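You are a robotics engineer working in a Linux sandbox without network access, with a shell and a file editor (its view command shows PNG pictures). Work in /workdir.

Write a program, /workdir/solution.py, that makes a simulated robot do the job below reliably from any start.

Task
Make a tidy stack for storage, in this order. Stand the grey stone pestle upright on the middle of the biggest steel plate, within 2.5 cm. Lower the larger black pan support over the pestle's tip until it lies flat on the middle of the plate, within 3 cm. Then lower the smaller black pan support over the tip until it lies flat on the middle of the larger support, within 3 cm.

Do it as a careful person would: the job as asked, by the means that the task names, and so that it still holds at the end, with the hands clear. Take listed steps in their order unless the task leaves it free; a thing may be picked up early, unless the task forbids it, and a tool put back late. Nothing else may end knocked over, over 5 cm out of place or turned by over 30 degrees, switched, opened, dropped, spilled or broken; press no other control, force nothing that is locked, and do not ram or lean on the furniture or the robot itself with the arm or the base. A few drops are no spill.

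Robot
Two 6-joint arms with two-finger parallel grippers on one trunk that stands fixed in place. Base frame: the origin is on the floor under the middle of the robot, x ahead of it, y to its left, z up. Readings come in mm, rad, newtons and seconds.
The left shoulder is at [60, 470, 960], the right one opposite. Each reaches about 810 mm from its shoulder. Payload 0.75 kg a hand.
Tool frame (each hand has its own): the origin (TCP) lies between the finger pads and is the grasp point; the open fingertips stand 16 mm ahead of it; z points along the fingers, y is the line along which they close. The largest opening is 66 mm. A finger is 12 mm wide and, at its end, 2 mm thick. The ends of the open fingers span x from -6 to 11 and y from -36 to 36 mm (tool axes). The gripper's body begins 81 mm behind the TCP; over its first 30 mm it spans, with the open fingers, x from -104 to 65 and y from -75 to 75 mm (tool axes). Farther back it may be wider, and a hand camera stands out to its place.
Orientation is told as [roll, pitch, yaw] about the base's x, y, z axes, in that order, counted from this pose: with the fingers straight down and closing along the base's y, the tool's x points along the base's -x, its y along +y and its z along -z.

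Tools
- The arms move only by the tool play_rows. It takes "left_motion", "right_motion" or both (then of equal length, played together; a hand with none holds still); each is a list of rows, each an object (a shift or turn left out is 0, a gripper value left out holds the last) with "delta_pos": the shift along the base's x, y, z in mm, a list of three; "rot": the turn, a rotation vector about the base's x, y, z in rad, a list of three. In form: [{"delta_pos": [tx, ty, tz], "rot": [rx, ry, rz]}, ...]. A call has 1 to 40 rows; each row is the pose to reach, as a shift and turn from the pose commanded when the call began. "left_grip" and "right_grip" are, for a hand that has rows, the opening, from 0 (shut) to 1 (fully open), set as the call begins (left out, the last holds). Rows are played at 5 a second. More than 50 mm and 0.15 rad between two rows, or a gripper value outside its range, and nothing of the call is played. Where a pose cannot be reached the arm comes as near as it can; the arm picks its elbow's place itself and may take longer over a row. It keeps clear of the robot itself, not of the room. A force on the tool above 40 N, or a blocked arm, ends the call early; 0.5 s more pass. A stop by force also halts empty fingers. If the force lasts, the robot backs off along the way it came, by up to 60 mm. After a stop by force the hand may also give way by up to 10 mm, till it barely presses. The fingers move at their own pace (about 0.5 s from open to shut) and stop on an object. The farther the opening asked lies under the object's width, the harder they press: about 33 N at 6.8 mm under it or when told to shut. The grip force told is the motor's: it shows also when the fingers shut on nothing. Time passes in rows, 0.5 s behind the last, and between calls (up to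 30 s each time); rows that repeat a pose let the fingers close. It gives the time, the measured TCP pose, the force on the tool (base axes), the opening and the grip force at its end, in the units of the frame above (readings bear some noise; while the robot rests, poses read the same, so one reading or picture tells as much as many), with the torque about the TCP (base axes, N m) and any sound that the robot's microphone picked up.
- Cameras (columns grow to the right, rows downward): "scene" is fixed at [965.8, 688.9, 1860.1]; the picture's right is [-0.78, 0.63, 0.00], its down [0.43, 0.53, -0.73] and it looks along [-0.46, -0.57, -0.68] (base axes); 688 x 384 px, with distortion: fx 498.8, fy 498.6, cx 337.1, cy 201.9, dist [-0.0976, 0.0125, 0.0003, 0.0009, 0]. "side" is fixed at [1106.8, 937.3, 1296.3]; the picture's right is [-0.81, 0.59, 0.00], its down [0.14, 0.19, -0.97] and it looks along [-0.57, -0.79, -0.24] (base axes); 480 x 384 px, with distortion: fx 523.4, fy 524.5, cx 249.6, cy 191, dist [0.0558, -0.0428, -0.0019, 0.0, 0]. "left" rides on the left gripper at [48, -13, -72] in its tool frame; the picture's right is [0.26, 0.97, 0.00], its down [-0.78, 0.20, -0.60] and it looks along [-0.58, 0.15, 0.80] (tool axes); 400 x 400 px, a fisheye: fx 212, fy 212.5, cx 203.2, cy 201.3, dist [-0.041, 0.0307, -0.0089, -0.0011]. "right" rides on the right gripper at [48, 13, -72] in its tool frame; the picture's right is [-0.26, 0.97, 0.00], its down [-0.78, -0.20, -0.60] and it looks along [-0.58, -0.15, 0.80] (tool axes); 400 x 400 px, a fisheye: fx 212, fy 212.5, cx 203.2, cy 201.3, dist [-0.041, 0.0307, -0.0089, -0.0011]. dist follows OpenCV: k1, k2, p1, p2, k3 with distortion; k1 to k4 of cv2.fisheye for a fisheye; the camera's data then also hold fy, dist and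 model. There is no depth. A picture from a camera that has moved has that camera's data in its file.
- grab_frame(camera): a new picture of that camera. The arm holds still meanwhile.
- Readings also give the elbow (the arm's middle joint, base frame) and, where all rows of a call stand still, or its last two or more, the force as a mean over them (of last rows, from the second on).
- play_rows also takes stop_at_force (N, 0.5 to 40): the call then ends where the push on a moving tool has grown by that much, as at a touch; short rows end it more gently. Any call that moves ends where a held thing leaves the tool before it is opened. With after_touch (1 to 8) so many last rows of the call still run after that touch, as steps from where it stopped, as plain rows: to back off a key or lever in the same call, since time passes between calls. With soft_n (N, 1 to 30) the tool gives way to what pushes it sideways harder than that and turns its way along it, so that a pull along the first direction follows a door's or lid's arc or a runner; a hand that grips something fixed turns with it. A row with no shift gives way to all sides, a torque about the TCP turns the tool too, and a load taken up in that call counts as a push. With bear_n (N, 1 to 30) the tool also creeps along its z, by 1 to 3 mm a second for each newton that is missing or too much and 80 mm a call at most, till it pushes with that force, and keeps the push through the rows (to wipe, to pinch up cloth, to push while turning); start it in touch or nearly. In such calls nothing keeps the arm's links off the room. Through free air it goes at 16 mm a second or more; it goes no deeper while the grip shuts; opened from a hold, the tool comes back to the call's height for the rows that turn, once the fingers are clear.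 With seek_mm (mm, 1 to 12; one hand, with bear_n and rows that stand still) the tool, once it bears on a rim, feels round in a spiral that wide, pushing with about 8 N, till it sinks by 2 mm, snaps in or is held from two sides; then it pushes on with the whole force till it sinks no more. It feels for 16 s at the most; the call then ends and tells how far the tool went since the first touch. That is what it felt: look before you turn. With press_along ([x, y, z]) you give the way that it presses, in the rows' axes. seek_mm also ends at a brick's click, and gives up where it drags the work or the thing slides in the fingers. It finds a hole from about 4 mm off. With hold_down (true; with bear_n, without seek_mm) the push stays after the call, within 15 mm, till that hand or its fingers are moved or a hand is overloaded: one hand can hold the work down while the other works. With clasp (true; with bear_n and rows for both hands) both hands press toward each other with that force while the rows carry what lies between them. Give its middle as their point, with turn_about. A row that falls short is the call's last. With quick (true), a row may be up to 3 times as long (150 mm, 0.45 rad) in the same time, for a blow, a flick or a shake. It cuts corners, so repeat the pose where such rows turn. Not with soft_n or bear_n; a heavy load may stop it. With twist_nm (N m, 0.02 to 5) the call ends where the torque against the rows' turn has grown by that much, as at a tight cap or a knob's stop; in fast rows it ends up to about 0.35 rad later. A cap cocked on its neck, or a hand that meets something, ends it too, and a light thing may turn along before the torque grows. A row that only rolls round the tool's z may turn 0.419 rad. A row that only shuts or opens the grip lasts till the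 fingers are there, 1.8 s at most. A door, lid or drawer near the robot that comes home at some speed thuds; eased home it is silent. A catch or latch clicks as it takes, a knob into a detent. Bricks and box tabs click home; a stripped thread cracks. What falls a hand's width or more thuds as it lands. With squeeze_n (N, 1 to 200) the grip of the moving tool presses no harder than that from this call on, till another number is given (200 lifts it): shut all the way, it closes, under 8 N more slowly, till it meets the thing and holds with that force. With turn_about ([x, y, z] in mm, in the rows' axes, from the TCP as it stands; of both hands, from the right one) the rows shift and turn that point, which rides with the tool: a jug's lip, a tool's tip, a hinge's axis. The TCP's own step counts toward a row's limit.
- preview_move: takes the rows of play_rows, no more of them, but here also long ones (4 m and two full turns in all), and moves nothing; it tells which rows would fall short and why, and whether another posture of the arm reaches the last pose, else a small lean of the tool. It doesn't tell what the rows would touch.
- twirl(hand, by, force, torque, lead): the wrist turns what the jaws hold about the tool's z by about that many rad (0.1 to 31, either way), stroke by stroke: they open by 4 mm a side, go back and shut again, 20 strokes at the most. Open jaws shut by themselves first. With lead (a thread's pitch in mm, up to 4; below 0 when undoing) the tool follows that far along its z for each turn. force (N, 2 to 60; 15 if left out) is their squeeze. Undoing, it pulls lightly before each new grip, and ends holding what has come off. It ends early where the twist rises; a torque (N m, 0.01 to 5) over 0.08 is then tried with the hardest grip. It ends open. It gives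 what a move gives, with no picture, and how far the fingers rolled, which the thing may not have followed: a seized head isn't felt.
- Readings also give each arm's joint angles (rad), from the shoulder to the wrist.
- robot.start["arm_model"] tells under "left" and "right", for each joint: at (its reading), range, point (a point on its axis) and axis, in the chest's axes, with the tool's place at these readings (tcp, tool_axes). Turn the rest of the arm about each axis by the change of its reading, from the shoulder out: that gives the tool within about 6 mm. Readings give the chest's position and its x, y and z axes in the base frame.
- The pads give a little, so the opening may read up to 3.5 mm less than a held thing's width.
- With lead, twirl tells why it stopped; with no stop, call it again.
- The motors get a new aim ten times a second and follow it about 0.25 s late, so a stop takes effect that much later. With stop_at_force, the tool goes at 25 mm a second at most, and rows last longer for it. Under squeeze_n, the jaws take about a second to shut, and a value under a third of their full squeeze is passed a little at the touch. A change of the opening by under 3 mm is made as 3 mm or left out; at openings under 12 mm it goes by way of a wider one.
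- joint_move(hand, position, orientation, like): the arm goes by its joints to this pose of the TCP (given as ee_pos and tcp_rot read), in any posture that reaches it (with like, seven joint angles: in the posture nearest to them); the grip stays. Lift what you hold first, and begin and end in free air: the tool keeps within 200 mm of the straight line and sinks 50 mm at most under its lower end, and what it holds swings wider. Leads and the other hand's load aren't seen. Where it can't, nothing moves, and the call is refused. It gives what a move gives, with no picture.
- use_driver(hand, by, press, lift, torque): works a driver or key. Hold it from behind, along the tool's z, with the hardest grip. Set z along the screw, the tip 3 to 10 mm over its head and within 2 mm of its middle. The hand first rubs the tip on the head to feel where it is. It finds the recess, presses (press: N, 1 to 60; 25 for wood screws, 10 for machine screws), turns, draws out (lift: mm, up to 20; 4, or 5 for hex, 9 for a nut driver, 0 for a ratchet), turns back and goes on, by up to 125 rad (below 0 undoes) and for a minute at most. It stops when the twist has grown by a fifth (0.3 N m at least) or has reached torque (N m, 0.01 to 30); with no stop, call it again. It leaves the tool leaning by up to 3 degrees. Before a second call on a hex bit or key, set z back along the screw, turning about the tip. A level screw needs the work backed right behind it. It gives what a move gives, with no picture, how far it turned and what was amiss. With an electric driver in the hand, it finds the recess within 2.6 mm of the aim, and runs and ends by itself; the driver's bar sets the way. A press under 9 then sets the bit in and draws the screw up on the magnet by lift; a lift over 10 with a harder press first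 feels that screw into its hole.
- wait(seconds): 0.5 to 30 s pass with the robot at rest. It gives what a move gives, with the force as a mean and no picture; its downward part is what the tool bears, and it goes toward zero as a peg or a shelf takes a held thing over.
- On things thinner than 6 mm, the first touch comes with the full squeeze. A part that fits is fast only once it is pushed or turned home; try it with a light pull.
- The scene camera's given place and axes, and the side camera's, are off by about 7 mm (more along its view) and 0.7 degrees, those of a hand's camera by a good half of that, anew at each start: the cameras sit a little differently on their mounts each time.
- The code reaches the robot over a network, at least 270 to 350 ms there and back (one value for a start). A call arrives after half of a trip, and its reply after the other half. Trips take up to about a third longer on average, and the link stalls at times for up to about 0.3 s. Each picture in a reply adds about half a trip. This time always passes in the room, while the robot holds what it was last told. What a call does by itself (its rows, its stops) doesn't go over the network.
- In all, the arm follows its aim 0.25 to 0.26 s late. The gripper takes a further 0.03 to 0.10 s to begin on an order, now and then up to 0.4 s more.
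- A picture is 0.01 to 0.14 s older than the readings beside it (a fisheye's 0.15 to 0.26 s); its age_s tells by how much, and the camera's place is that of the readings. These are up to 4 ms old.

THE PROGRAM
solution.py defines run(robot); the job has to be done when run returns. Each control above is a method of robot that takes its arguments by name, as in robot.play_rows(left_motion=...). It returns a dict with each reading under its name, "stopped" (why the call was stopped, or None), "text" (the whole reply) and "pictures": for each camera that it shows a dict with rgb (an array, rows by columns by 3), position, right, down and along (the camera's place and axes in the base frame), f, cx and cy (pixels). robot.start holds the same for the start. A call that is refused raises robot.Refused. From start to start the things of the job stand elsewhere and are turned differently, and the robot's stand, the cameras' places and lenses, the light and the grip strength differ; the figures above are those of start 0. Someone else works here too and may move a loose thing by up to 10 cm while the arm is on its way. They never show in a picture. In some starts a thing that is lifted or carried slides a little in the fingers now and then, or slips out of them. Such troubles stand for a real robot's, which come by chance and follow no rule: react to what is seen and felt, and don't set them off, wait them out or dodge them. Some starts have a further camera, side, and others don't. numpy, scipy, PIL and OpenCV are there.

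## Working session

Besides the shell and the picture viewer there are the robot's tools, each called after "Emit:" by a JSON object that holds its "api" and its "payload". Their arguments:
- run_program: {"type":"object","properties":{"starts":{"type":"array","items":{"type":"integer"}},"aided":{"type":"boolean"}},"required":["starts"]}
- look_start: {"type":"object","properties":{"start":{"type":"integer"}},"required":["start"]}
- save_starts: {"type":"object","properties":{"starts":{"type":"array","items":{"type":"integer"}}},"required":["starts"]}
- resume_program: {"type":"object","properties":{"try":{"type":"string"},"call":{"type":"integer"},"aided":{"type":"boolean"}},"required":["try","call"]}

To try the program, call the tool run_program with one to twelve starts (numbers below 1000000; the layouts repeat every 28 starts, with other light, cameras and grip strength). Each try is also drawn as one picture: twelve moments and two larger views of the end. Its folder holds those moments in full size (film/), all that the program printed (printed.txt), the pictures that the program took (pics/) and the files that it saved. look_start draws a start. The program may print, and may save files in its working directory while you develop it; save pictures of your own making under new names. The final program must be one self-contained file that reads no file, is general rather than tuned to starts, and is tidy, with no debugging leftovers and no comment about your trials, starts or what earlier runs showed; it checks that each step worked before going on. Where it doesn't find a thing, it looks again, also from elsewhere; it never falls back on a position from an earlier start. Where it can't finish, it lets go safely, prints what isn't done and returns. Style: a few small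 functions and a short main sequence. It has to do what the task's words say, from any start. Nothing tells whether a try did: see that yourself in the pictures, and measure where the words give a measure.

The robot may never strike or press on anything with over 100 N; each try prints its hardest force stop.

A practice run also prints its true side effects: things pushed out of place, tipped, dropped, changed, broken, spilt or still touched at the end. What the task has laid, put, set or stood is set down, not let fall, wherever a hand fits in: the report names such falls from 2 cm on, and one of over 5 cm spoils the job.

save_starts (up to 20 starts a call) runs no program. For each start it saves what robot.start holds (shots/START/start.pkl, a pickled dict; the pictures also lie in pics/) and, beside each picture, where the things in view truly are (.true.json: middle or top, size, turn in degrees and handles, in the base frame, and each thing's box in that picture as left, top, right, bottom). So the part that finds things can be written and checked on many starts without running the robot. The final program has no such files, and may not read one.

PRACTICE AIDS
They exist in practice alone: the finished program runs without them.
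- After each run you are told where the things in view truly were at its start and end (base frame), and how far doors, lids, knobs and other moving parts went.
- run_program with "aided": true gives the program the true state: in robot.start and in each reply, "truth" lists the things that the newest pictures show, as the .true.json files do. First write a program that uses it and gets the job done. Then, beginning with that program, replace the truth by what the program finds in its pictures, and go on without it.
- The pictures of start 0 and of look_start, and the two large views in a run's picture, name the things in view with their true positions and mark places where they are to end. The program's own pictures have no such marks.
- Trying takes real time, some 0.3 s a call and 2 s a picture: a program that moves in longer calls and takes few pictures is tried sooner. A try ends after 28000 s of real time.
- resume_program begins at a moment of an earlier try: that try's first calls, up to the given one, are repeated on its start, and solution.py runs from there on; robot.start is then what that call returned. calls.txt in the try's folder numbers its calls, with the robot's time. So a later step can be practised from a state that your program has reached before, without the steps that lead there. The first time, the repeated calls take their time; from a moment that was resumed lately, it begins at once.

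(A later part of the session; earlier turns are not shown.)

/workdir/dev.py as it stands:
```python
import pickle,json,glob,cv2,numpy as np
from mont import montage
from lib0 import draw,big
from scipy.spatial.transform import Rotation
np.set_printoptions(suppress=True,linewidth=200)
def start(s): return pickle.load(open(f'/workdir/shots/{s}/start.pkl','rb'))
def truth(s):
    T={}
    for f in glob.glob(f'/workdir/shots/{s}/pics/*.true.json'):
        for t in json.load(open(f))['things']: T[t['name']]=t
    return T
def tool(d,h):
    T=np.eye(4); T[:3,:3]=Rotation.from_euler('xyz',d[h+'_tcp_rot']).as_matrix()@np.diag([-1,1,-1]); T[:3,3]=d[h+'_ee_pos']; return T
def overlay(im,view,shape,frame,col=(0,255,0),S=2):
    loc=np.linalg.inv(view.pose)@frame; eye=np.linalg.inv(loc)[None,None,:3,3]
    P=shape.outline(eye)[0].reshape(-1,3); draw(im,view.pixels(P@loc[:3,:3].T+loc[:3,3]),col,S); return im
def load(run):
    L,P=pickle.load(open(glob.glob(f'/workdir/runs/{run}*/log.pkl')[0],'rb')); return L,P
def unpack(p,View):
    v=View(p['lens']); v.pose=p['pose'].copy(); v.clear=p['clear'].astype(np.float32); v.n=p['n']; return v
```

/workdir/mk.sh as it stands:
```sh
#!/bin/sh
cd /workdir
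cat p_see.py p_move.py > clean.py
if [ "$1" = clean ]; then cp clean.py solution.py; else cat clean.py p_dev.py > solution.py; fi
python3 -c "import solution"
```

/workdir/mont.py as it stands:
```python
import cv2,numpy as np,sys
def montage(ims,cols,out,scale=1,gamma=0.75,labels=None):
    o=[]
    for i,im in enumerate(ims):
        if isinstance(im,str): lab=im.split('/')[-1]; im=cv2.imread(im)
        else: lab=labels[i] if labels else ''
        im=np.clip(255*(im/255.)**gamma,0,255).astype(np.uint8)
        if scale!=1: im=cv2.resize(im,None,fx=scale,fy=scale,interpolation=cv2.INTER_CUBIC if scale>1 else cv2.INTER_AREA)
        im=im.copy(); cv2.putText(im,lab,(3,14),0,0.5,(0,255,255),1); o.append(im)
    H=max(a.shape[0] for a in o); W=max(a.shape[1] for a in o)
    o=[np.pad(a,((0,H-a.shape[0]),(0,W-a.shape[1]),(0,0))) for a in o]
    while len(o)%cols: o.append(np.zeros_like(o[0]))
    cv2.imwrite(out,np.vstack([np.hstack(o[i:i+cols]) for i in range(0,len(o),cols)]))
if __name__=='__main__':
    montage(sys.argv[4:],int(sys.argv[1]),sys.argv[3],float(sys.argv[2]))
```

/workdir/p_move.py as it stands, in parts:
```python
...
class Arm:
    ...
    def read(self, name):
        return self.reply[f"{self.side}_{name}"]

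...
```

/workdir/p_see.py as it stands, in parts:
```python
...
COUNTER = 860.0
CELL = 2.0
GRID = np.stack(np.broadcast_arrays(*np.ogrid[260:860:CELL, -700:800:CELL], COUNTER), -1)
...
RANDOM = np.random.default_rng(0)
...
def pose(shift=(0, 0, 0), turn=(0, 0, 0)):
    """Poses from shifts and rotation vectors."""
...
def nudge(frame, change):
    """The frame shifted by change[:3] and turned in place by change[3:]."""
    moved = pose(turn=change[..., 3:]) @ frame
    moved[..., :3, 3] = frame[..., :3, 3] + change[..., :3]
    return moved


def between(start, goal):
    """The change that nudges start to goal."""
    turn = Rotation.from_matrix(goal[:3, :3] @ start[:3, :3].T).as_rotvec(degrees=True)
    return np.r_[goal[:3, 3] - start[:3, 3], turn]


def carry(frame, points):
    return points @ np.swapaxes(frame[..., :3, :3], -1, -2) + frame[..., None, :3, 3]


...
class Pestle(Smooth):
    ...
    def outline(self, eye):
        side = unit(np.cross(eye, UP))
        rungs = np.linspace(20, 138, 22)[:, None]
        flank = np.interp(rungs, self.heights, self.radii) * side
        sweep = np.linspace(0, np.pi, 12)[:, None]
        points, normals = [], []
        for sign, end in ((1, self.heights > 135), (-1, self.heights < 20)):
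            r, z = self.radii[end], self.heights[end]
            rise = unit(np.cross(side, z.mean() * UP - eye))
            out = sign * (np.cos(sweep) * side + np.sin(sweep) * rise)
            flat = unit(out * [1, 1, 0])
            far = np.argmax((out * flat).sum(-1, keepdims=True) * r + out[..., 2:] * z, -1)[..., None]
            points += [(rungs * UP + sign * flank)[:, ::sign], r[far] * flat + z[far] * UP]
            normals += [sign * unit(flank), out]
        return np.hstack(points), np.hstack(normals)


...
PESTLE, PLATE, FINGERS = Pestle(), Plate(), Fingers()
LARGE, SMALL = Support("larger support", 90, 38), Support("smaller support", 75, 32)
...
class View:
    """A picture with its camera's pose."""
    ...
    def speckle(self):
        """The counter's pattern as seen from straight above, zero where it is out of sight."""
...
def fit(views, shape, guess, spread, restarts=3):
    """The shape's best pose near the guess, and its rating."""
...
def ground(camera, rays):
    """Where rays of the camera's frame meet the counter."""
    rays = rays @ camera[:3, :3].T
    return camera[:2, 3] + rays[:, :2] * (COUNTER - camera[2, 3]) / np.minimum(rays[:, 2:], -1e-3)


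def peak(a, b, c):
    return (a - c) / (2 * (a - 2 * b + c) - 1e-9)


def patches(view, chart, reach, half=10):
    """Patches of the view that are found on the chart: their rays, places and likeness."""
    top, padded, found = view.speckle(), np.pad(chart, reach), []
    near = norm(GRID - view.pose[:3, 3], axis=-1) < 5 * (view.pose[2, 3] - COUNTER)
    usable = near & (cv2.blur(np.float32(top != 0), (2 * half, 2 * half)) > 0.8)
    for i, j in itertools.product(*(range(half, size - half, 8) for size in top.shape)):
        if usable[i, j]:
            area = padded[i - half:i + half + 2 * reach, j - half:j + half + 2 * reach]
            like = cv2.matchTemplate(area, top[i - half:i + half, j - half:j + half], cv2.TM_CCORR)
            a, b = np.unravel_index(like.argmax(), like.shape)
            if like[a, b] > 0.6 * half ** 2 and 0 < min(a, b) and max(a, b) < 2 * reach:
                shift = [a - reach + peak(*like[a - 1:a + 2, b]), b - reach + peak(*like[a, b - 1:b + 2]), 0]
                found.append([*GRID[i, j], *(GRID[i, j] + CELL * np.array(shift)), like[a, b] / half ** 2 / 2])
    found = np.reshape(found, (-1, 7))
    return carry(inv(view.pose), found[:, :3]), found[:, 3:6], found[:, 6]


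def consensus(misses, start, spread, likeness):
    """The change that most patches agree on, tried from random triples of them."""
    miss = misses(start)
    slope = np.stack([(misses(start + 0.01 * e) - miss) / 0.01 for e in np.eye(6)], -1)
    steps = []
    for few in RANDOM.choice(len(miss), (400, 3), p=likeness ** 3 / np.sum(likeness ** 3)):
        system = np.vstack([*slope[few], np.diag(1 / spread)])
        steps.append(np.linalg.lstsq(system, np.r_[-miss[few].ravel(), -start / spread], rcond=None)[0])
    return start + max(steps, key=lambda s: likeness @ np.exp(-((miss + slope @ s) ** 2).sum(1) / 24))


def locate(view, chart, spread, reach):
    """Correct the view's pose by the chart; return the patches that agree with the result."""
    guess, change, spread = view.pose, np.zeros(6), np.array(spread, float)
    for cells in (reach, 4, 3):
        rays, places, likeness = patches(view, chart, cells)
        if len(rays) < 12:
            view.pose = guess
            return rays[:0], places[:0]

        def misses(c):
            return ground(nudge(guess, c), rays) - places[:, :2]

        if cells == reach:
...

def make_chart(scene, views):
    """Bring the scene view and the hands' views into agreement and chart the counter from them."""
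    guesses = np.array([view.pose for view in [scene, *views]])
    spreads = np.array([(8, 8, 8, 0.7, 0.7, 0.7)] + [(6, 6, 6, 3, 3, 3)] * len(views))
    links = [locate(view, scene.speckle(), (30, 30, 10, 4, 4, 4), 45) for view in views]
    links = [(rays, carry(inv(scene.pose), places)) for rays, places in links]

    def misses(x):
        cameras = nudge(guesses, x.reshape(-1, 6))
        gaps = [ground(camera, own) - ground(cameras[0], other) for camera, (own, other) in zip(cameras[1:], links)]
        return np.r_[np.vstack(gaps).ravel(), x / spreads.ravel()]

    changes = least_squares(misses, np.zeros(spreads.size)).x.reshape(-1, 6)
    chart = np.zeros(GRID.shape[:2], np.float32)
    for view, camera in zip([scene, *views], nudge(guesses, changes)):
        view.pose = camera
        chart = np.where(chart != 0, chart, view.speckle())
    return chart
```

View /workdir/v/show.png

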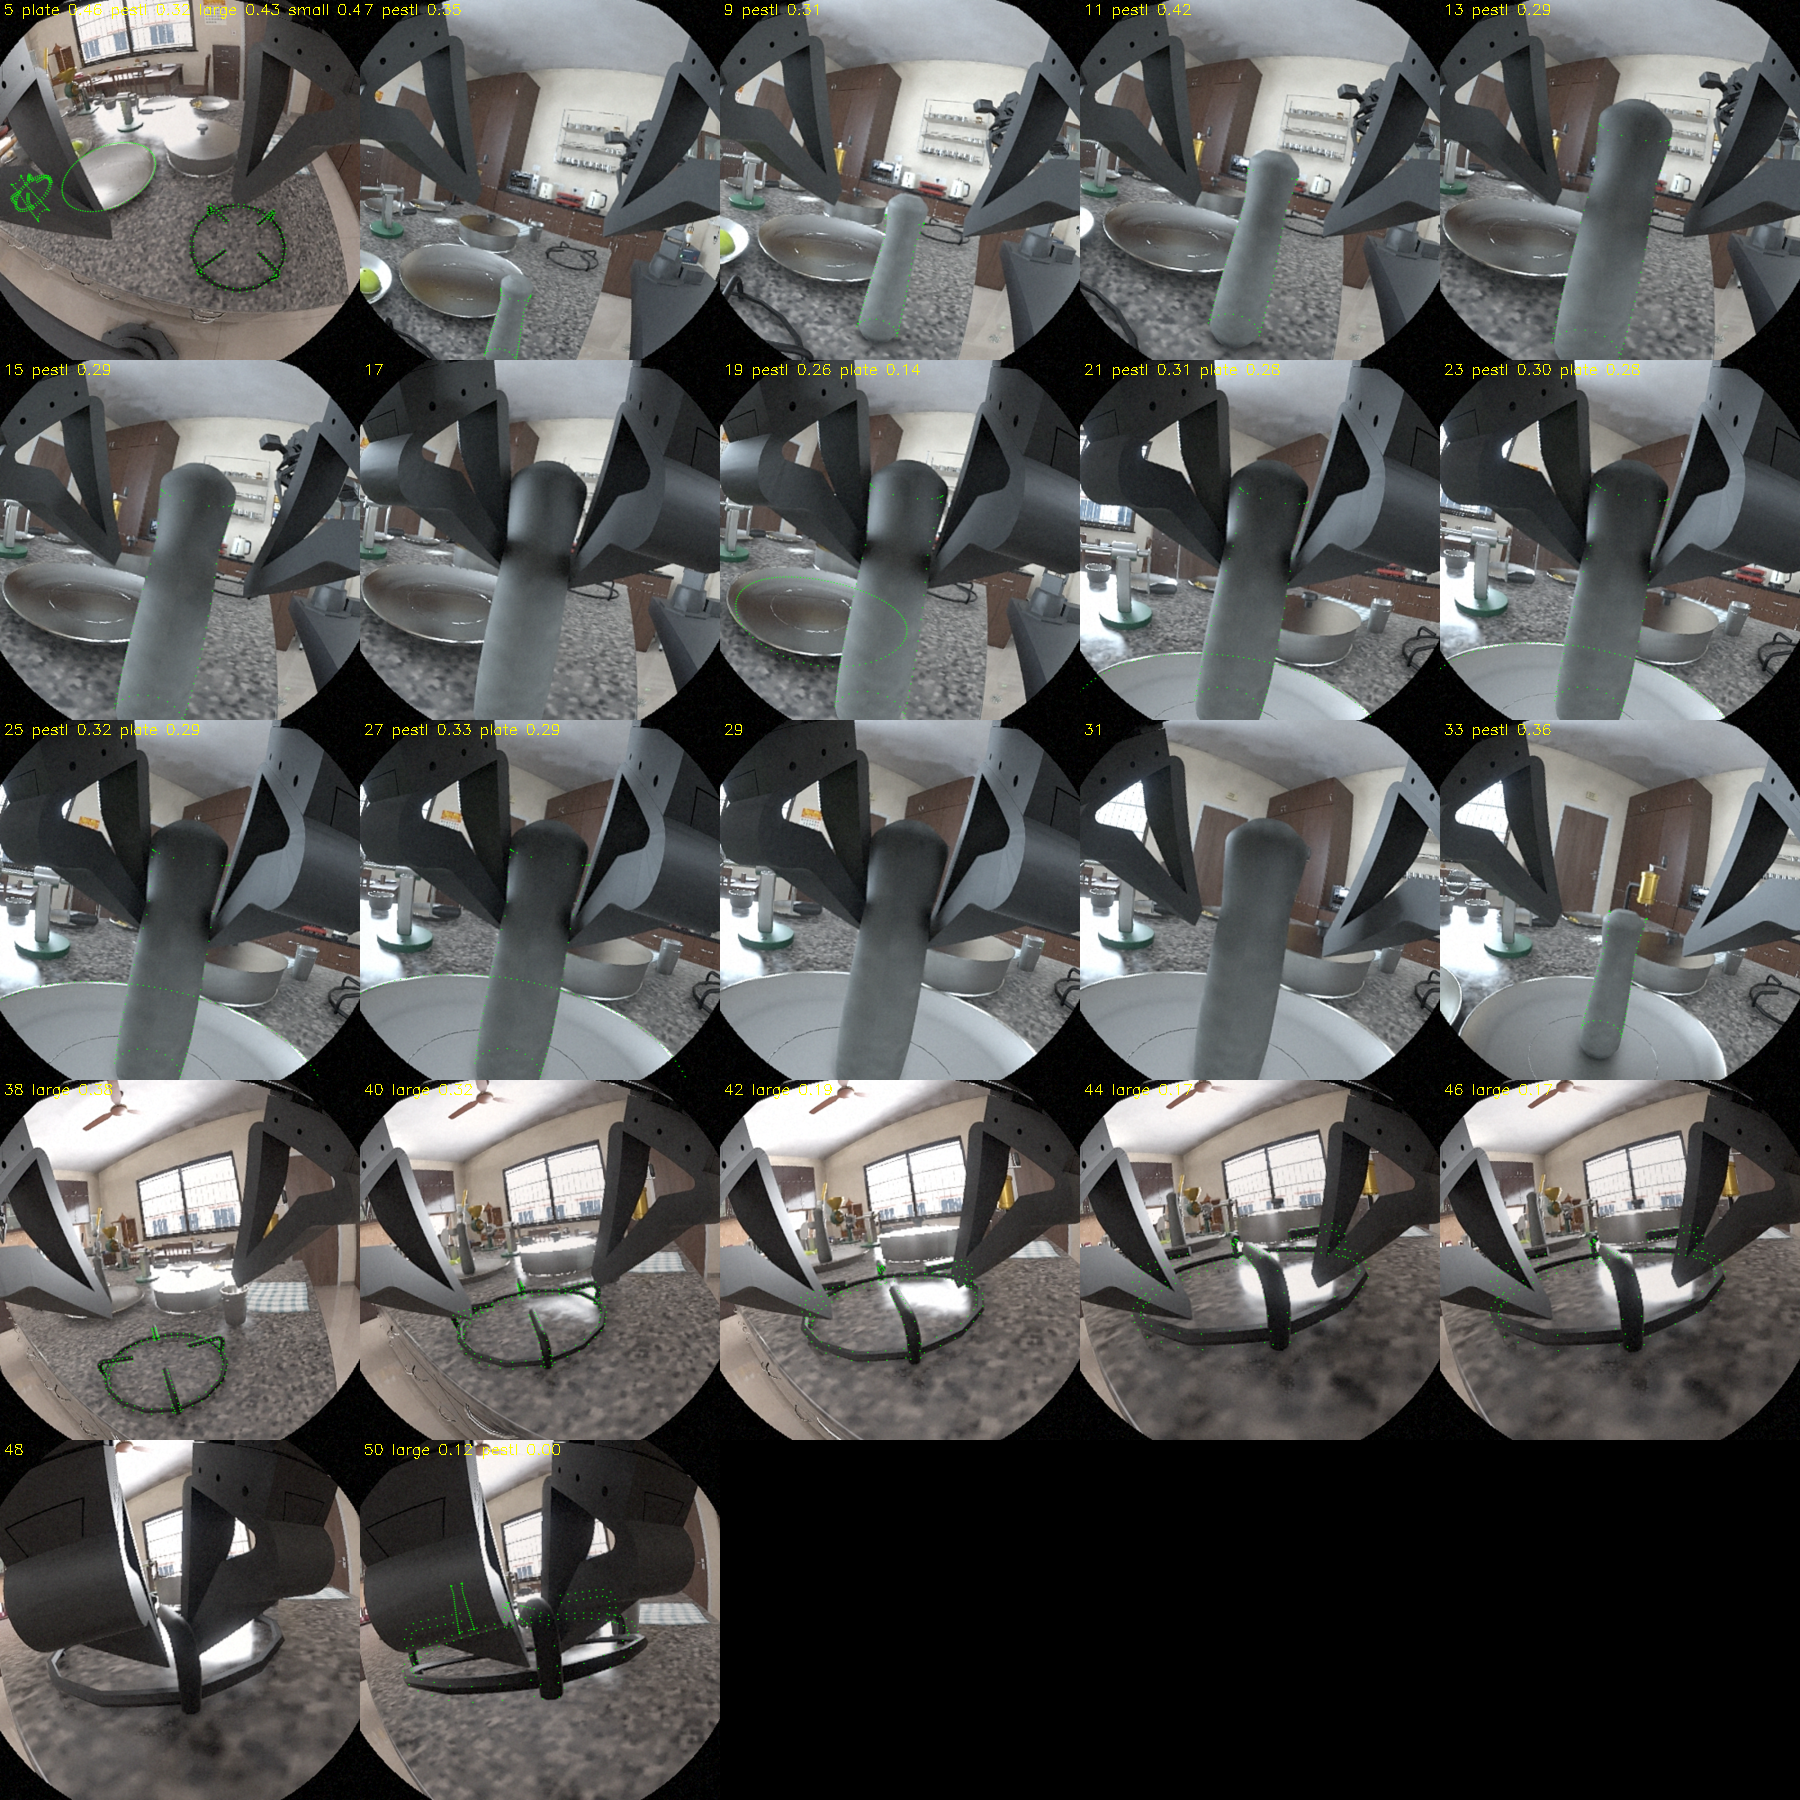

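```bash
cd /workdir && sed -i 's/rise = unit(np.cross(side, z.mean() \* UP - eye))/rise = unit(np.cross(z.mean() * UP - eye, side))/' p_see.py && ./mk.sh && cat > h1.py <<'E'
import sys,time; from dev import *; from clean import *
L,P=load(sys.argv[1]); chart=P['chart']; SH={s.name:s for s in(PESTLE,PLATE,LARGE,SMALL)}
d=start(int(sys.argv[2]))
last=None; out=[]
mounts={}
for h in('left','right'):
    v=View(d['pictures'][h]); t=tool(d,h); f,r=fit([v],FINGERS,t,(4,4,4,0,0,0),4); mounts[h]=inv(f)@v.pose; mounts['n'+h]=inv(t)@v.pose
for e in L:
    if e[0]=='call':
        if e[2]=='play_rows': last=e[4]
        else: cam=e[3]['camera']
    if e[0]=='locate' and e[1]>5:
        v=unpack(P[e[2]],View); t=tool(last,cam); v.pose=t@mounts[cam]
        t0=time.time(); rays,pl=locate(v,chart,(10,10,8,3,3,3),25)
        err=between(t,v.pose@inv(mounts[cam])); q=np.array(last[cam+'_joint angles'])
        print(e[1],cam,len(rays),err.round(1),'tool',(t[:3,:3].T@err[3:]).round(1),np.degrees(q[[0,1,3,4,5,6]]).round(),last[cam+'_width'],round(time.time()-t0,1))
        out.append((e[1],cam,len(rays),err,q,t,last[cam+'_width']))
pickle.dump(out,open('h1.pkl','wb'))
print({k:m[:3,3] for k,m in mounts.items()})
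cv2.imwrite('v/chart.png',np.clip(128+60*chart,0,255).astype(np.uint8))
E
python3 h1.py 004 0
```

```text
7 left 0 [ 0.  0.  0. -0. -0. -0.] tool [ 0. -0.  0.] [ 25. -14. 112.  53.  52. -70.] 66.1 0.9
9 left 0 [ 0.  0.  0.  0. -0.  0.] tool [-0.  0.  0.] [ 25.  -6. 120.  63.  43. -86.] 66.1 0.7
11 left 0 [0. 0. 0. 0. 0. 0.] tool [-0.  0. -0.] [ 29.   0. 118.  67.  39. -89.] 66.1 0.5
13 left 0 [ 0. -0.  0. -0. -0.  0.] tool [-0. -0. -0.] [ 33.   6. 114.  69.  34. -90.] 66.1 0.5
15 left 0 [-0.  0.  0.  0.  0.  0.] tool [ 0.  0. -0.] [ 33.   6. 114.  71.  34. -92.] 66.1 0.5
17 left 0 [ 0. -0.  0.  0.  0.  0.] tool [-0.  0. -0.] [ 33.   6. 114.  72.  34. -93.] 25.5 0.5
19 left 0 [ 0.  0.  0.  0. -0.  0.] tool [-0.  0. -0.] [ 33.   4. 110.  60.  38. -78.] 25.5 0.5
21 left 70 [-5.8 -0.8 -9.5  0.5 -3.  -1.1] tool [-0.6 -1.8  2.6] [42. 37. 56.  1. 33. -4.] 25.5 0.5
23 left 64 [ -6.9  -0.6 -10.9   0.3  -3.1  -0.9] tool [-0.7 -2.   2.5] [41. 38. 55.  7. 33. -7.] 25.5 0.5
25 left 0 [0. 0. 0. 0. 0. 0.] tool [-0.  0. -0.] [41. 42. 54.  6. 33. -7.] 25.5 0.4
27 left 48 [ 2.   5.7 -8.6 -0.4 -2.1 -2.6] tool [ 1.3 -1.7  2.6] [41. 44. 49.  5. 37. -5.] 25.5 0.4
29 left 46 [ 3.7  6.5 -7.8 -0.2 -1.8 -3. ] tool [ 1.6 -1.4  2.8] [41. 45. 48.  5. 38. -5.] 25.5 0.4
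31 left 0 [0. 0. 0. 0. 0. 0.] tool [-0.  0. -0.] [41. 45. 48.  5. 38. -4.] 65.5 0.3
33 left 158 [-3.3 -6.  -4.7  2.  -1.9 -0.8] tool [-1.3  0.   2.6] [41. 28. 69.  5. 36. -5.] 65.5 0.5
38 right 494 [ 1.6 -2.5  1.6  1.1 -0.2 -4.2] tool [ 2.6 -0.7  3.5] [-21. -33. 136.  45.  63. -85.] 66.1 0.7
40 right 202 [ 1.5 -3.7  0.4  0.7  0.  -4.6] tool [ 2.8 -0.2  3.7] [-14. -26. 147.  53.  48. -97.] 66.1 0.4
42 right 118 [ 0.9 -4.9 -0.6  0.5  0.3 -4.5] tool [2.7 0.1 3.7] [  -6.  -17.  147.   62.   37. -104.] 66.1 0.2
44 right 18 [ -9.9 -25.7  -1.5   1.4   0.2   3.6] tool [-3.2 -1.1 -1.9] [  -0.   -5.  145.   76.   30. -116.] 66.1 0.1
46 right 0 [ 0.  0.  0.  0. -0.  0.] tool [ 0. -0. -0.] [  -0.   -5.  145.   76.   30. -116.] 66.1 0.1
48 right 0 [ 0.  0.  0.  0. -0.  0.] tool [-0. -0. -0.] [  -0.   -5.  145.   76.   30. -116.] 7.7 0.1
50 right 212 [ 1.4 -4.4  0.4  0.7  0.2 -4.6] tool [ 2.6 -0.2  3.8] [ -0. -13. 141.  58.  35. -94.] 7.3 0.2
53 right 0 [ 0.  0.  0.  0. -0.  0.] tool [-0. -0. -0.] [43. 30. 57. -6. 50. -2.] 7.0 0.5
55 right 0 [ 0.  0.  0. -0.  0.  0.] tool [-0.  0. -0.] [42. 30. 55. -7. 53. -5.] 7.0 0.5
57 right 30 [-1.7  8.5 -8.1  0.6 -1.7 -1.4] tool [ 1.7 -1.4  0.8] [ 42.  30.  71. -13.  36.   3.] 6.6 0.3
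59 right 0 [ 0.  0.  0.  0.  0. -0.] tool [ 0. -0.  0.] [ 43.  36.  78. -20.  24.  12.] 6.3 0.2
61 right 0 [ 0.  0.  0.  0. -0.  0.] tool [ 0. -0.  0.] [ 44.  40.  72. -21.  28.  12.] 6.3 0.1
63 right 0 [ 0.  0.  0. -0. -0.  0.] tool [-0. -0. -0.] [ 44.  41.  69. -12.  31.   6.] 6.3 0.1
65 right 0 [ 0.  0.  0.  0. -0.  0.] tool [-0. -0.  0.] [ 44.  42.  69. -11.  31.   5.] 33.2 0.1
67 right 14 [-29.8 -15.   -0.6   0.4  -0.1   2.2] tool [-1.5 -0.7 -1.6] [ 45.  28.  83. -12.  32.   6.] 33.2 0.2
72 left 393 [-1.1 -4.3 -6.6  2.6 -0.4 -0.7] tool [-1.2  1.5  2. ] [  7. -24. 128.  36.  47. -52.] 65.5 0.6
74 left 218 [-2.3 -5.6 -5.6  2.3 -0.7 -1.4] tool [-0.7  1.1  2.4] [  9. -18. 137.  47.  32. -66.] 65.5 0.4
76 left 119 [-3.9 -7.3 -4.9  2.2 -0.5 -1.8] tool [-0.1  1.2  2.6] [ 12.  -8. 140.  73.  23. -92.] 65.5 0.2
78 left 38 [-3.9 -6.8 -3.5  1.7  0.2 -2.9] tool [1.2 1.4 2.8] [  15.    2.  138.   96.   20. -114.] 65.5 0.1
80 left 0 [0. 0. 0. 0. 0. 0.] tool [-0.  0. -0.] [  15.    2.  137.   95.   19. -113.] 65.5 0.1
82 left 12 [ -2.8  -5.5 -11.6   1.7   1.8 -12.2] tool [8.7 2.7 8.6] [  15.    2.  137.   95.   19. -113.] 8.4 0.1
84 left 119 [-3.4 -7.1 -3.9  2.3 -0.4 -1.7] tool [-0.3  1.2  2.7] [ 15.  -3. 133.  64.  21. -80.] 8.4 0.2
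87 left 233 [-3.6 -5.5 -5.1  2.1 -2.  -0.2] tool [-1.8 -0.2  2.2] [39. 29. 55.  1. 49. -1.] 8.4 0.5
89 left 195 [-3.9 -4.7 -5.7  1.9 -2.  -0.2] tool [-1.9 -0.3  2.1] [39. 31. 52.  4. 52. -2.] 8.4 0.5
91 left 0 [ 0.  0.  0. -0.  0.  0.] tool [ 0.  0. -0.] [38. 31. 68.  6. 37. -5.] 8.4 0.4
93 left 0 [ 0.  0.  0. -0.  0.  0.] tool [-0.  0. -0.] [39. 31. 76.  3. 27. -2.] 8.4 0.3
95 left 0 [ 0.  0.  0. -0.  0.  0.] tool [ 0.  0. -0.] [40. 34. 72.  2. 29. -1.] 8.0 0.3
97 left 65 [-6.5 -3.1 -1.3  2.2 -1.5 -0.8] tool [-1.3  0.3  2.5] [40. 34. 72.  2. 29. -1.] 6.3 0.3
99 left 0 [ 0.  0. -0. -0.  0.  0.] tool [ 0. -0. -0.] [40. 35. 72.  2. 30.  0.] 33.2 0.2
101 left 61 [-11.9 -14.1  -9.    1.7  -2.6   0.6] tool [-2.7 -0.9  1.4] [40. 23. 86.  2. 32.  0.] 33.2 0.3
{'left': array([ 41.90927113,  -9.2214158 , -66.86555676]), 'nleft': array([ 48.80841249, -13.20210777, -72.60973227]), 'right': array([ 41.73027937,   9.18684481, -69.47124802]), 'nright': array([ 47.86540473,  12.54281999, -73.07742946])}
```

```bash
cd /workdir && cat > h2.py <<'E'
import sys,time; from dev import *; from clean import *
L,P=load(sys.argv[1]); chart=P['chart']; ns=[int(x) for x in sys.argv[2:]]
g=lambda c:cv2.cvtColor(np.clip(128+60*c,0,255).astype(np.uint8),cv2.COLOR_GRAY2BGR)
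ims=[g(chart)];labs=['chart']
for e in L:
    if e[0]=='locate' and e[1] in ns:
        v=unpack(P[e[2]],View); im=g(v.speckle()); rays,pl,lk=patches(v,chart,25); src=carry(v.pose,rays)
        for a,b,l in zip(src,pl,lk):
            p=lambda x:(int((x[1]+700)/2),int((x[0]-260)/2))
            cv2.line(im,p(a),p(b),(0,255,0) if l>0.45 else (0,0,255),1); cv2.circle(im,p(a),1,(255,0,0),-1)
        ims.append(im); labs.append(f'{e[1]} {len(rays)}')
montage(ims,2,'v/h2.png',1.2,1,labs)
E
python3 h2.py 004 7 9 21 25 53 55 91; cat > h3.py <<'E'
from dev import *; from clean import *
o=[]
for s in range(0,20):
    d=start(s)
    for h,sg in(('left',1),('right',-1)):
        v=View(d['pictures'][h]); t=tool(d,h); f,r=fit([v],FINGERS,t,(4,4,4,0,0,0),4); o.append(((inv(f)@v.pose)[:3,3]-(inv(t)@v.pose)[:3,3])*[1,sg,1])
o=np.array(o); print(o.reshape(-1,6).round(1)); print(o.mean(0),o.std(0))
E
python3 h3.py
```

```text
[[ -6.9   4.    5.7  -6.1   3.4   3.6]
 [ -4.3  -0.3   8.   -2.1  -2.5   6.3]
 [ -0.7   1.1  -2.6  -1.9   2.2   5. ]
 [  3.6  -2.4  -0.5  -3.2   1.9   2.6]
 [ -3.5  -2.4   6.6  -1.3   2.2   7.6]
 [  0.9  -1.3   0.4  -0.7  -2.9  -2. ]
 [ -3.2  -2.7   2.3  -5.2  -0.4   3.9]
 [ -1.5  -0.4   0.6 -12.3   0.8  13.7]
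 [  4.1   0.9  -5.8  -7.2   1.9   7.1]
 [ -3.2   2.1  -0.   -4.8  -2.7   2.2]
 [  4.1  -0.1  -3.8  -3.7  -2.4   3.4]
 [ -1.5   3.2   9.5  -0.8   0.4   2.4]
 [ -1.8   3.7   0.5   2.6   1.2  -0.2]
 [ -4.    6.6   6.3  -0.1  -2.9   4.3]
 [ -0.4  -2.3  -2.   -4.3   0.3  -2.1]
 [ -6.5   3.9   4.9   0.6  -0.8   0.8]
 [ -5.9  -1.3   6.9  -2.5   2.7   4.7]
 [  0.3   0.6  -5.7  -2.3  -2.2   2.2]
 [ -3.8   1.5  -0.3  -6.   -4.1   1.3]
 [ -4.6  -0.1   7.2  -4.5  -0.   -2.3]]
[-2.61404661  0.25889758  2.57581693] [3.27279528 2.39450558 4.20379579]
```

View /workdir/v/h2.png

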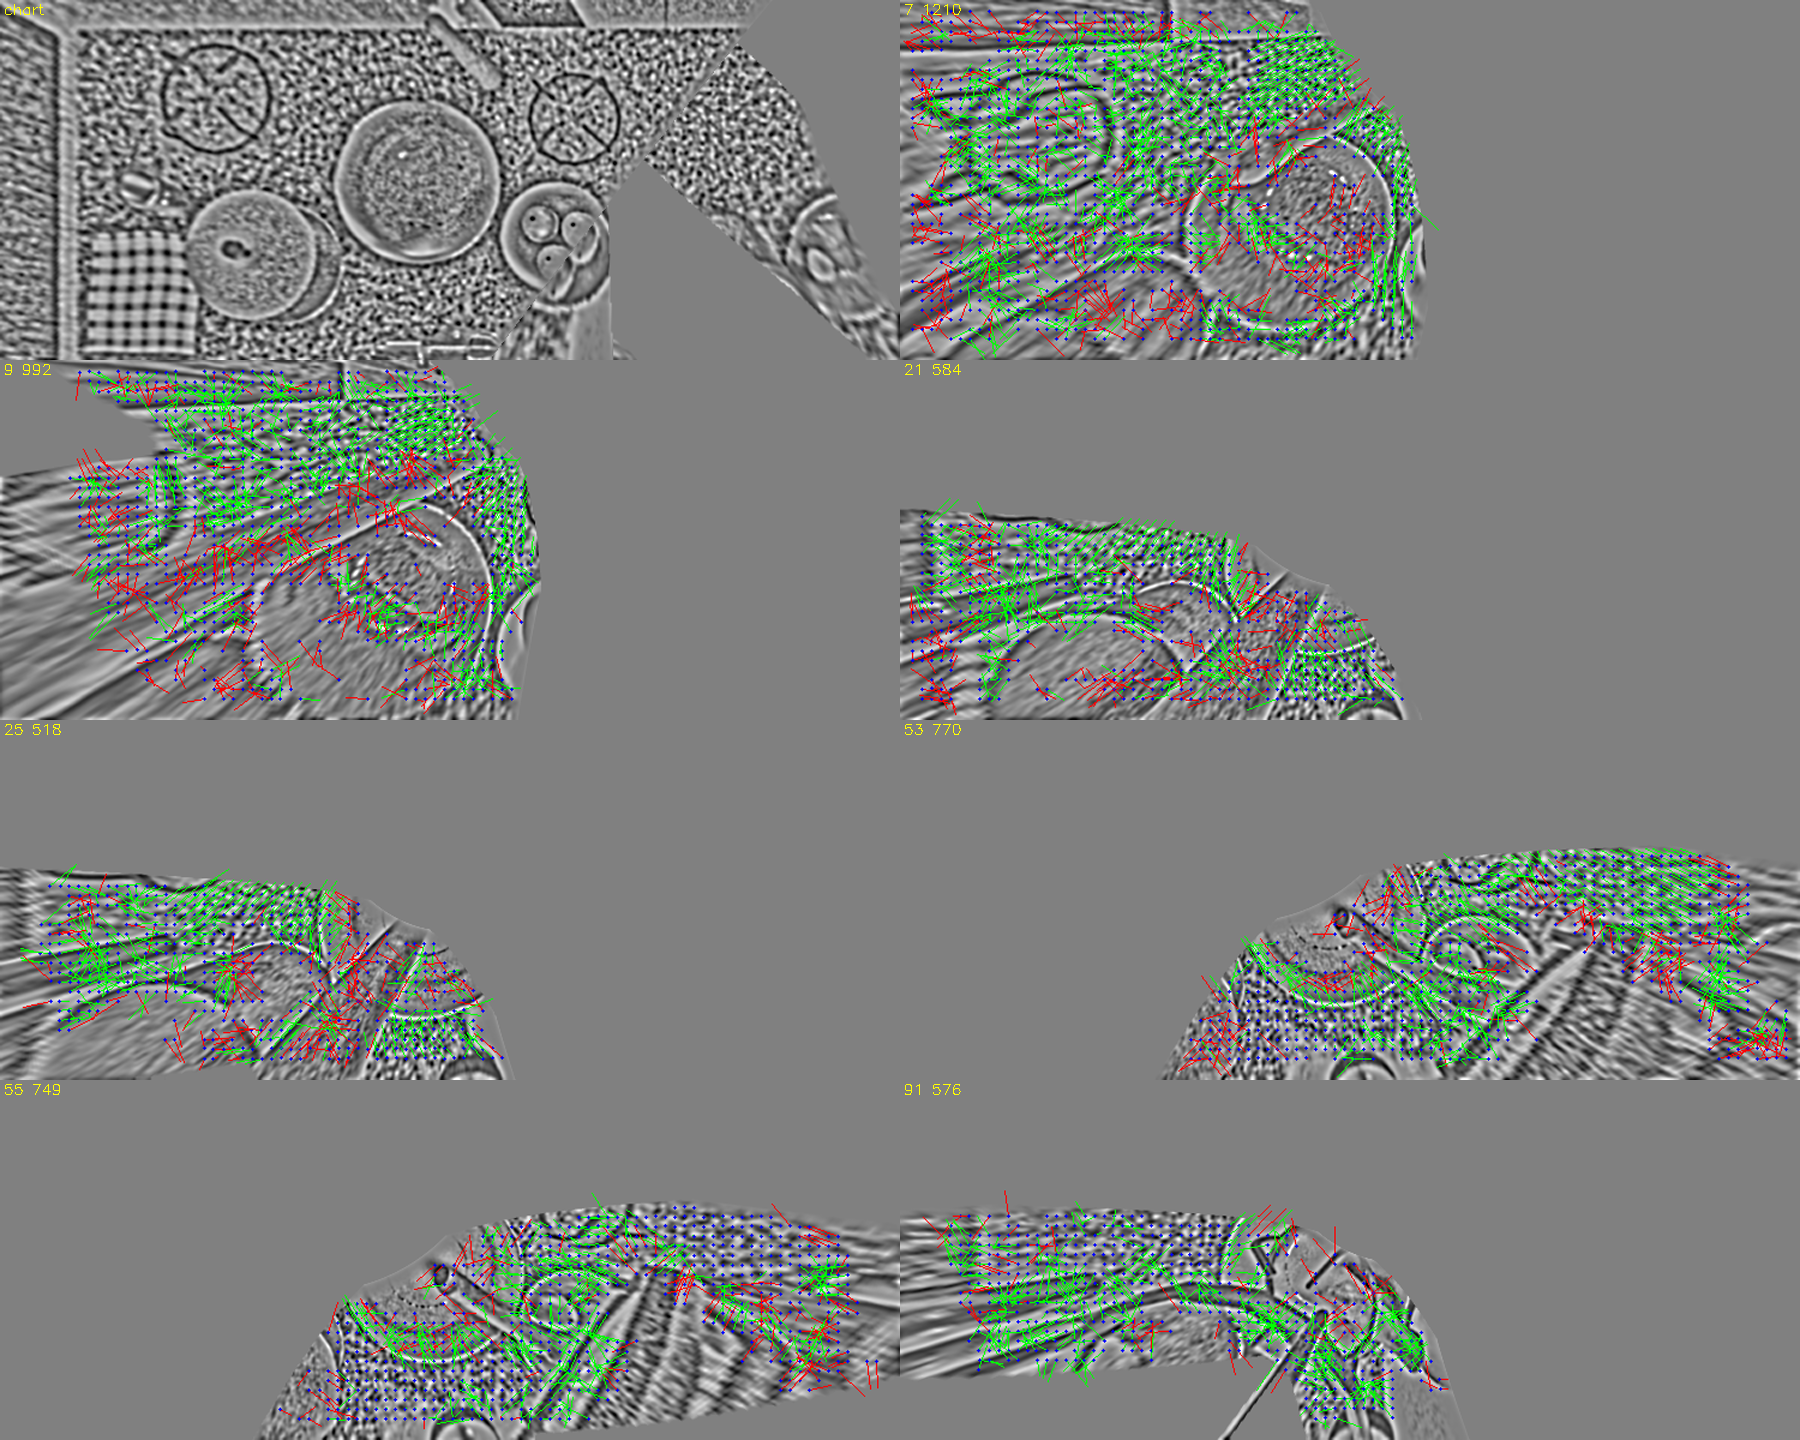

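```bash
cd /workdir && python3 - <<'E'
import re,numpy as np
s=open('p_see.py').read()
a=s.index('def patches('); b=s.index('def make_chart(')
s=s[:a]+'''def patches(view, chart, reach, half=10):
    """Patches of the view that match one place on the chart: their rays, places and weights."""
    top, padded, found = view.speckle(), np.pad(chart, reach), []
    near = norm(GRID - view.pose[:3, 3], axis=-1) < 4.5 * (view.pose[2, 3] - COUNTER)
    usable = near & (cv2.blur(np.float32(top != 0), (2 * half, 2 * half)) > 0.8)
    for i, j in itertools.product(*(range(half, size - half, 7) for size in top.shape)):
        if usable[i, j]:
            area = padded[i - half:i + half + 2 * reach, j - half:j + half + 2 * reach]
            like = cv2.matchTemplate(area, top[i - half:i + half, j - half:j + half], cv2.TM_CCORR_NORMED)
            _, best, _, (b, a) = cv2.minMaxLoc(like)
            lead = best - cv2.circle(like.copy(), (b, a), 3, 0, -1).max()
            if best > 0.45 and lead > (0.06 if reach > 10 else 0.2) and 0 < min(a, b) and max(a, b) < 2 * reach:
                shift = [a - reach + peak(*like[a - 1:a + 2, b]), b - reach + peak(*like[a, b - 1:b + 2]), 0]
                found.append([*GRID[i, j], *(GRID[i, j] + CELL * np.array(shift)), lead])
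    found = np.reshape(found, (-1, 7))
    return carry(inv(view.pose), found[:, :3]), found[:, 3:6], found[:, 6]


def consensus(misses, spread, weights):
    """The change that most patches agree on, tried from random triples of them."""
    miss = misses(np.zeros(6))
    slope = np.stack([(misses(0.01 * e) - miss) / 0.01 for e in np.eye(6)], -1)
    steps = []
    for few in RANDOM.choice(len(miss), (300, 3), p=weights ** 2 / np.sum(weights ** 2)):
        system = np.vstack([*slope[few], np.diag(1 / spread)])
        steps.append(np.linalg.lstsq(system, np.r_[-miss[few].ravel(), np.zeros(6)], rcond=None)[0])
    return max(steps, key=lambda s: weights @ np.exp(-((miss + slope @ s) ** 2).sum(1) / 24))


def locate(view, chart, spread, reach):
    """Correct the view's pose by the chart; return the patches that agree with the result."""
    guess, spread = view.pose, np.array(spread, float)
    for cells in (reach, 6, 6):
        rays, places, weights = patches(view, chart, cells)
        if len(rays) < 6:
            view.pose = guess
            return rays[:0], places[:0]

        def misses(c):
            return ground(nudge(guess, c), rays) - places[:, :2]

        start = consensus(misses, spread, weights) if cells == reach else between(guess, view.pose)
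        change = least_squares(lambda c: np.r_[(misses(c) * weights[:, None]).ravel(), 0.5 * c / spread],
                               start, loss="cauchy", f_scale=0.5).x
        view.pose = nudge(guess, change)
    good = norm(misses(change), axis=1) < 2
    if good.sum() < max(20, 0.6 * len(good)):
        view.pose, good = guess, good & False
    return rays[good], places[good]


'''+s[b:]
c=np.array([48,0,-72])
f=lambda p:tuple(float(x) for x in np.round(c+1.04*(np.array(p)-c),1))
for p in [(-20.8, 36.7, -46), (-2.7, 32.8, 14),(7.8, 33.9, 14), (17.7, 46.7, -28),(0.3, 34.1, -7), (-14.6, 38.2, -49)]:
    q=f(p); q=(q[0],q[1],round(q[2])); q=tuple(float(x) for x in np.round(c+1.04*(np.array(p)-c),1))
    assert str(p) in s; s=s.replace(str(p),str(q))
open('p_see.py','w').write(s)
E
./mk.sh; python3 h1.py 004 0; python3 h3.py | tail -1
```

```text
7 left 401 [ -1.   -4.6 -11.6   2.6  -1.2  -0.5] tool [-0.7  2.2  1.8] [ 25. -14. 112.  53.  52. -70.] 66.1 1.0
9 left 276 [ -2.5  -4.2 -10.8   2.8  -0.9  -1.2] tool [-0.1  2.4  2. ] [ 25.  -6. 120.  63.  43. -86.] 66.1 0.7
11 left 197 [-2.9 -4.6 -9.5  2.5 -1.2 -1.2] tool [-0.2  2.1  2.2] [ 29.   0. 118.  67.  39. -89.] 66.1 0.5
13 left 146 [-4.  -5.2 -9.5  2.4 -1.2 -1.5] tool [0.  2.  2.4] [ 33.   6. 114.  69.  34. -90.] 66.1 0.5
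15 left 148 [-4.4 -5.  -9.5  2.4 -1.3 -1.3] tool [-0.2  1.9  2.3] [ 33.   6. 114.  71.  34. -92.] 66.1 0.5
17 left 163 [-4.3 -5.2 -9.1  2.4 -1.3 -1.4] tool [-0.   1.9  2.4] [ 33.   6. 114.  72.  34. -93.] 25.5 0.5
19 left 205 [-3.4 -4.9 -9.6  2.5 -1.4 -1.2] tool [-0.4  2.   2.4] [ 33.   4. 110.  60.  38. -78.] 25.5 0.6
21 left 146 [-4.4 -6.4 -4.3  2.1 -1.9 -0.6] tool [-1.1  0.1  2.7] [42. 37. 56.  1. 33. -4.] 25.5 0.5
23 left 147 [-4.7 -6.5 -4.9  2.1 -1.8 -0.6] tool [-1.2  0.2  2.6] [41. 38. 55.  7. 33. -7.] 25.5 0.5
25 left 127 [-4.8 -6.3 -4.7  2.1 -1.9 -0.5] tool [-1.3  0.2  2.6] [41. 42. 54.  6. 33. -7.] 25.5 0.4
27 left 122 [-4.5 -6.  -4.4  2.2 -1.9 -0.4] tool [-1.5  0.2  2.5] [41. 44. 49.  5. 37. -5.] 25.5 0.4
29 left 109 [-4.5 -5.7 -4.2  2.2 -1.9 -0.4] tool [-1.6  0.1  2.5] [41. 45. 48.  5. 38. -5.] 25.5 0.4
31 left 112 [-4.1 -5.6 -4.4  2.2 -1.9 -0.5] tool [-1.5  0.2  2.5] [41. 45. 48.  5. 38. -4.] 65.5 0.4
33 left 189 [-3.9 -6.2 -4.5  2.1 -1.9 -0.6] tool [-1.5  0.1  2.5] [41. 28. 69.  5. 36. -5.] 65.5 0.5
38 right 520 [ 2.  -3.2  1.1  1.1 -0.2 -4.1] tool [ 2.5 -0.8  3.4] [-21. -33. 136.  45.  63. -85.] 66.1 0.8
40 right 191 [ 1.6 -4.3  0.2  0.7  0.  -4.5] tool [ 2.7 -0.3  3.6] [-14. -26. 147.  53.  48. -97.] 66.1 0.4
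42 right 108 [ 0.9 -5.3 -0.7  0.5  0.3 -4.5] tool [2.7 0.  3.6] [  -6.  -17.  147.   62.   37. -104.] 66.1 0.2
44 right 0 [0. 0. 0. 0. 0. 0.] tool [-0. -0.  0.] [  -0.   -5.  145.   76.   30. -116.] 66.1 0.1
46 right 0 [ 0.  0.  0.  0. -0.  0.] tool [ 0. -0. -0.] [  -0.   -5.  145.   76.   30. -116.] 66.1 0.1
48 right 31 [ 0.3 -6.5 -1.9  0.2  0.6 -4.4] tool [2.5 0.5 3.6] [  -0.   -5.  145.   76.   30. -116.] 7.7 0.1
50 right 160 [ 1.9 -4.8  0.2  0.7  0.2 -4.5] tool [ 2.6 -0.2  3.8] [ -0. -13. 141.  58.  35. -94.] 7.3 0.2
53 right 276 [-5.   2.6  4.5  3.8 -0.1 -2.2] tool [-0.2 -2.4  3.7] [43. 30. 57. -6. 50. -2.] 7.0 0.6
55 right 264 [-4.9  2.4  3.9  3.8 -0.3 -2.1] tool [-0.1 -2.5  3.6] [42. 30. 55. -7. 53. -5.] 7.0 0.6
57 right 41 [-5.8  6.   4.5  2.8 -0.1 -2.1] tool [ 0.2 -1.6  3.1] [ 42.  30.  71. -13.  36.   3.] 6.6 0.4
59 right 0 [ 0.  0.  0.  0. -0. -0.] tool [-0. -0.  0.] [ 43.  36.  78. -20.  24.  12.] 6.3 0.1
61 right 0 [ 0.  0.  0.  0. -0. -0.] tool [ 0. -0.  0.] [ 44.  40.  72. -21.  28.  12.] 6.3 0.1
63 right 0 [ 0.  0.  0.  0. -0.  0.] tool [-0. -0. -0.] [ 44.  41.  69. -12.  31.   6.] 6.3 0.1
65 right 0 [0. 0. 0. 0. 0. 0.] tool [-0. -0.  0.] [ 44.  42.  69. -11.  31.   5.] 33.2 0.1
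67 right 0 [ 0. -0.  0.  0. -0. -0.] tool [ 0. -0.  0.] [ 45.  28.  83. -12.  32.   6.] 33.2 0.1
72 left 401 [-0.9 -3.8 -6.5  2.6 -0.4 -0.7] tool [-1.2  1.5  1.9] [  7. -24. 128.  36.  47. -52.] 65.5 0.8
74 left 227 [-1.7 -5.3 -5.   2.4 -0.4 -1.4] tool [-0.6  1.4  2.4] [  9. -18. 137.  47.  32. -66.] 65.5 0.4
76 left 90 [-3.4 -6.8 -4.6  2.3 -0.2 -1.9] tool [0.  1.4 2.6] [ 12.  -8. 140.  73.  23. -92.] 65.5 0.2
78 left 25 [-4.3 -7.2 -3.6  2.1 -0.1 -2.4] tool [0.6 1.4 2.8] [  15.    2.  138.   96.   20. -114.] 65.5 0.1
80 left 0 [ 0.  0.  0. -0. -0. -0.] tool [ 0. -0.  0.] [  15.    2.  137.   95.   19. -113.] 65.5 0.1
82 left 0 [ 0.  0.  0. -0. -0. -0.] tool [ 0. -0.  0.] [  15.    2.  137.   95.   19. -113.] 8.4 0.1
84 left 89 [-3.3 -6.7 -4.   2.3 -0.5 -1.7] tool [-0.3  1.1  2.7] [ 15.  -3. 133.  64.  21. -80.] 8.4 0.2
87 left 240 [-3.  -5.5 -4.5  2.2 -1.8 -0.2] tool [-1.8 -0.   2.2] [39. 29. 55.  1. 49. -1.] 8.4 0.6
89 left 257 [-2.8 -5.3 -4.6  2.2 -1.8 -0.1] tool [-1.9  0.1  2. ] [39. 31. 52.  4. 52. -2.] 8.4 0.6
91 left 120 [-3.1 -5.4 -4.   2.2 -1.7 -0.8] tool [-1.5  0.2  2.5] [38. 31. 68.  6. 37. -5.] 8.4 0.4
93 left 59 [-4.4 -7.5 -3.6  2.1 -1.7 -1.1] tool [-1.1  0.1  2.7] [39. 31. 76.  3. 27. -2.] 8.4 0.3
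95 left 60 [-3.9 -6.4 -3.   2.1 -1.8 -1.1] tool [-1.2  0.   2.8] [40. 34. 72.  2. 29. -1.] 8.0 0.3
97 left 54 [-4.7 -5.9 -2.9  2.1 -1.7 -1.1] tool [-1.1  0.1  2.7] [40. 34. 72.  2. 29. -1.] 6.3 0.3
99 left 29 [-3.  -5.6 -2.6  2.1 -1.7 -1.3] tool [-1.1  0.   2.8] [40. 35. 72.  2. 30.  0.] 33.2 0.2
101 left 74 [-2.9 -5.9 -3.8  2.1 -1.8 -1.2] tool [-1.4 -0.   2.6] [40. 23. 86.  2. 32.  0.] 33.2 0.3
{'left': array([ 41.7330869 ,  -9.59443612, -66.67680989]), 'nleft': array([ 48.80841249, -13.20210777, -72.60973227]), 'right': array([ 41.51041485,   9.56169026, -69.41486784]), 'nright': array([ 47.86540473,  12.54281999, -73.07742946])}
[-2.69109405 -0.24148651  2.67771862] [3.39706329 2.48028399 4.34615976]
```

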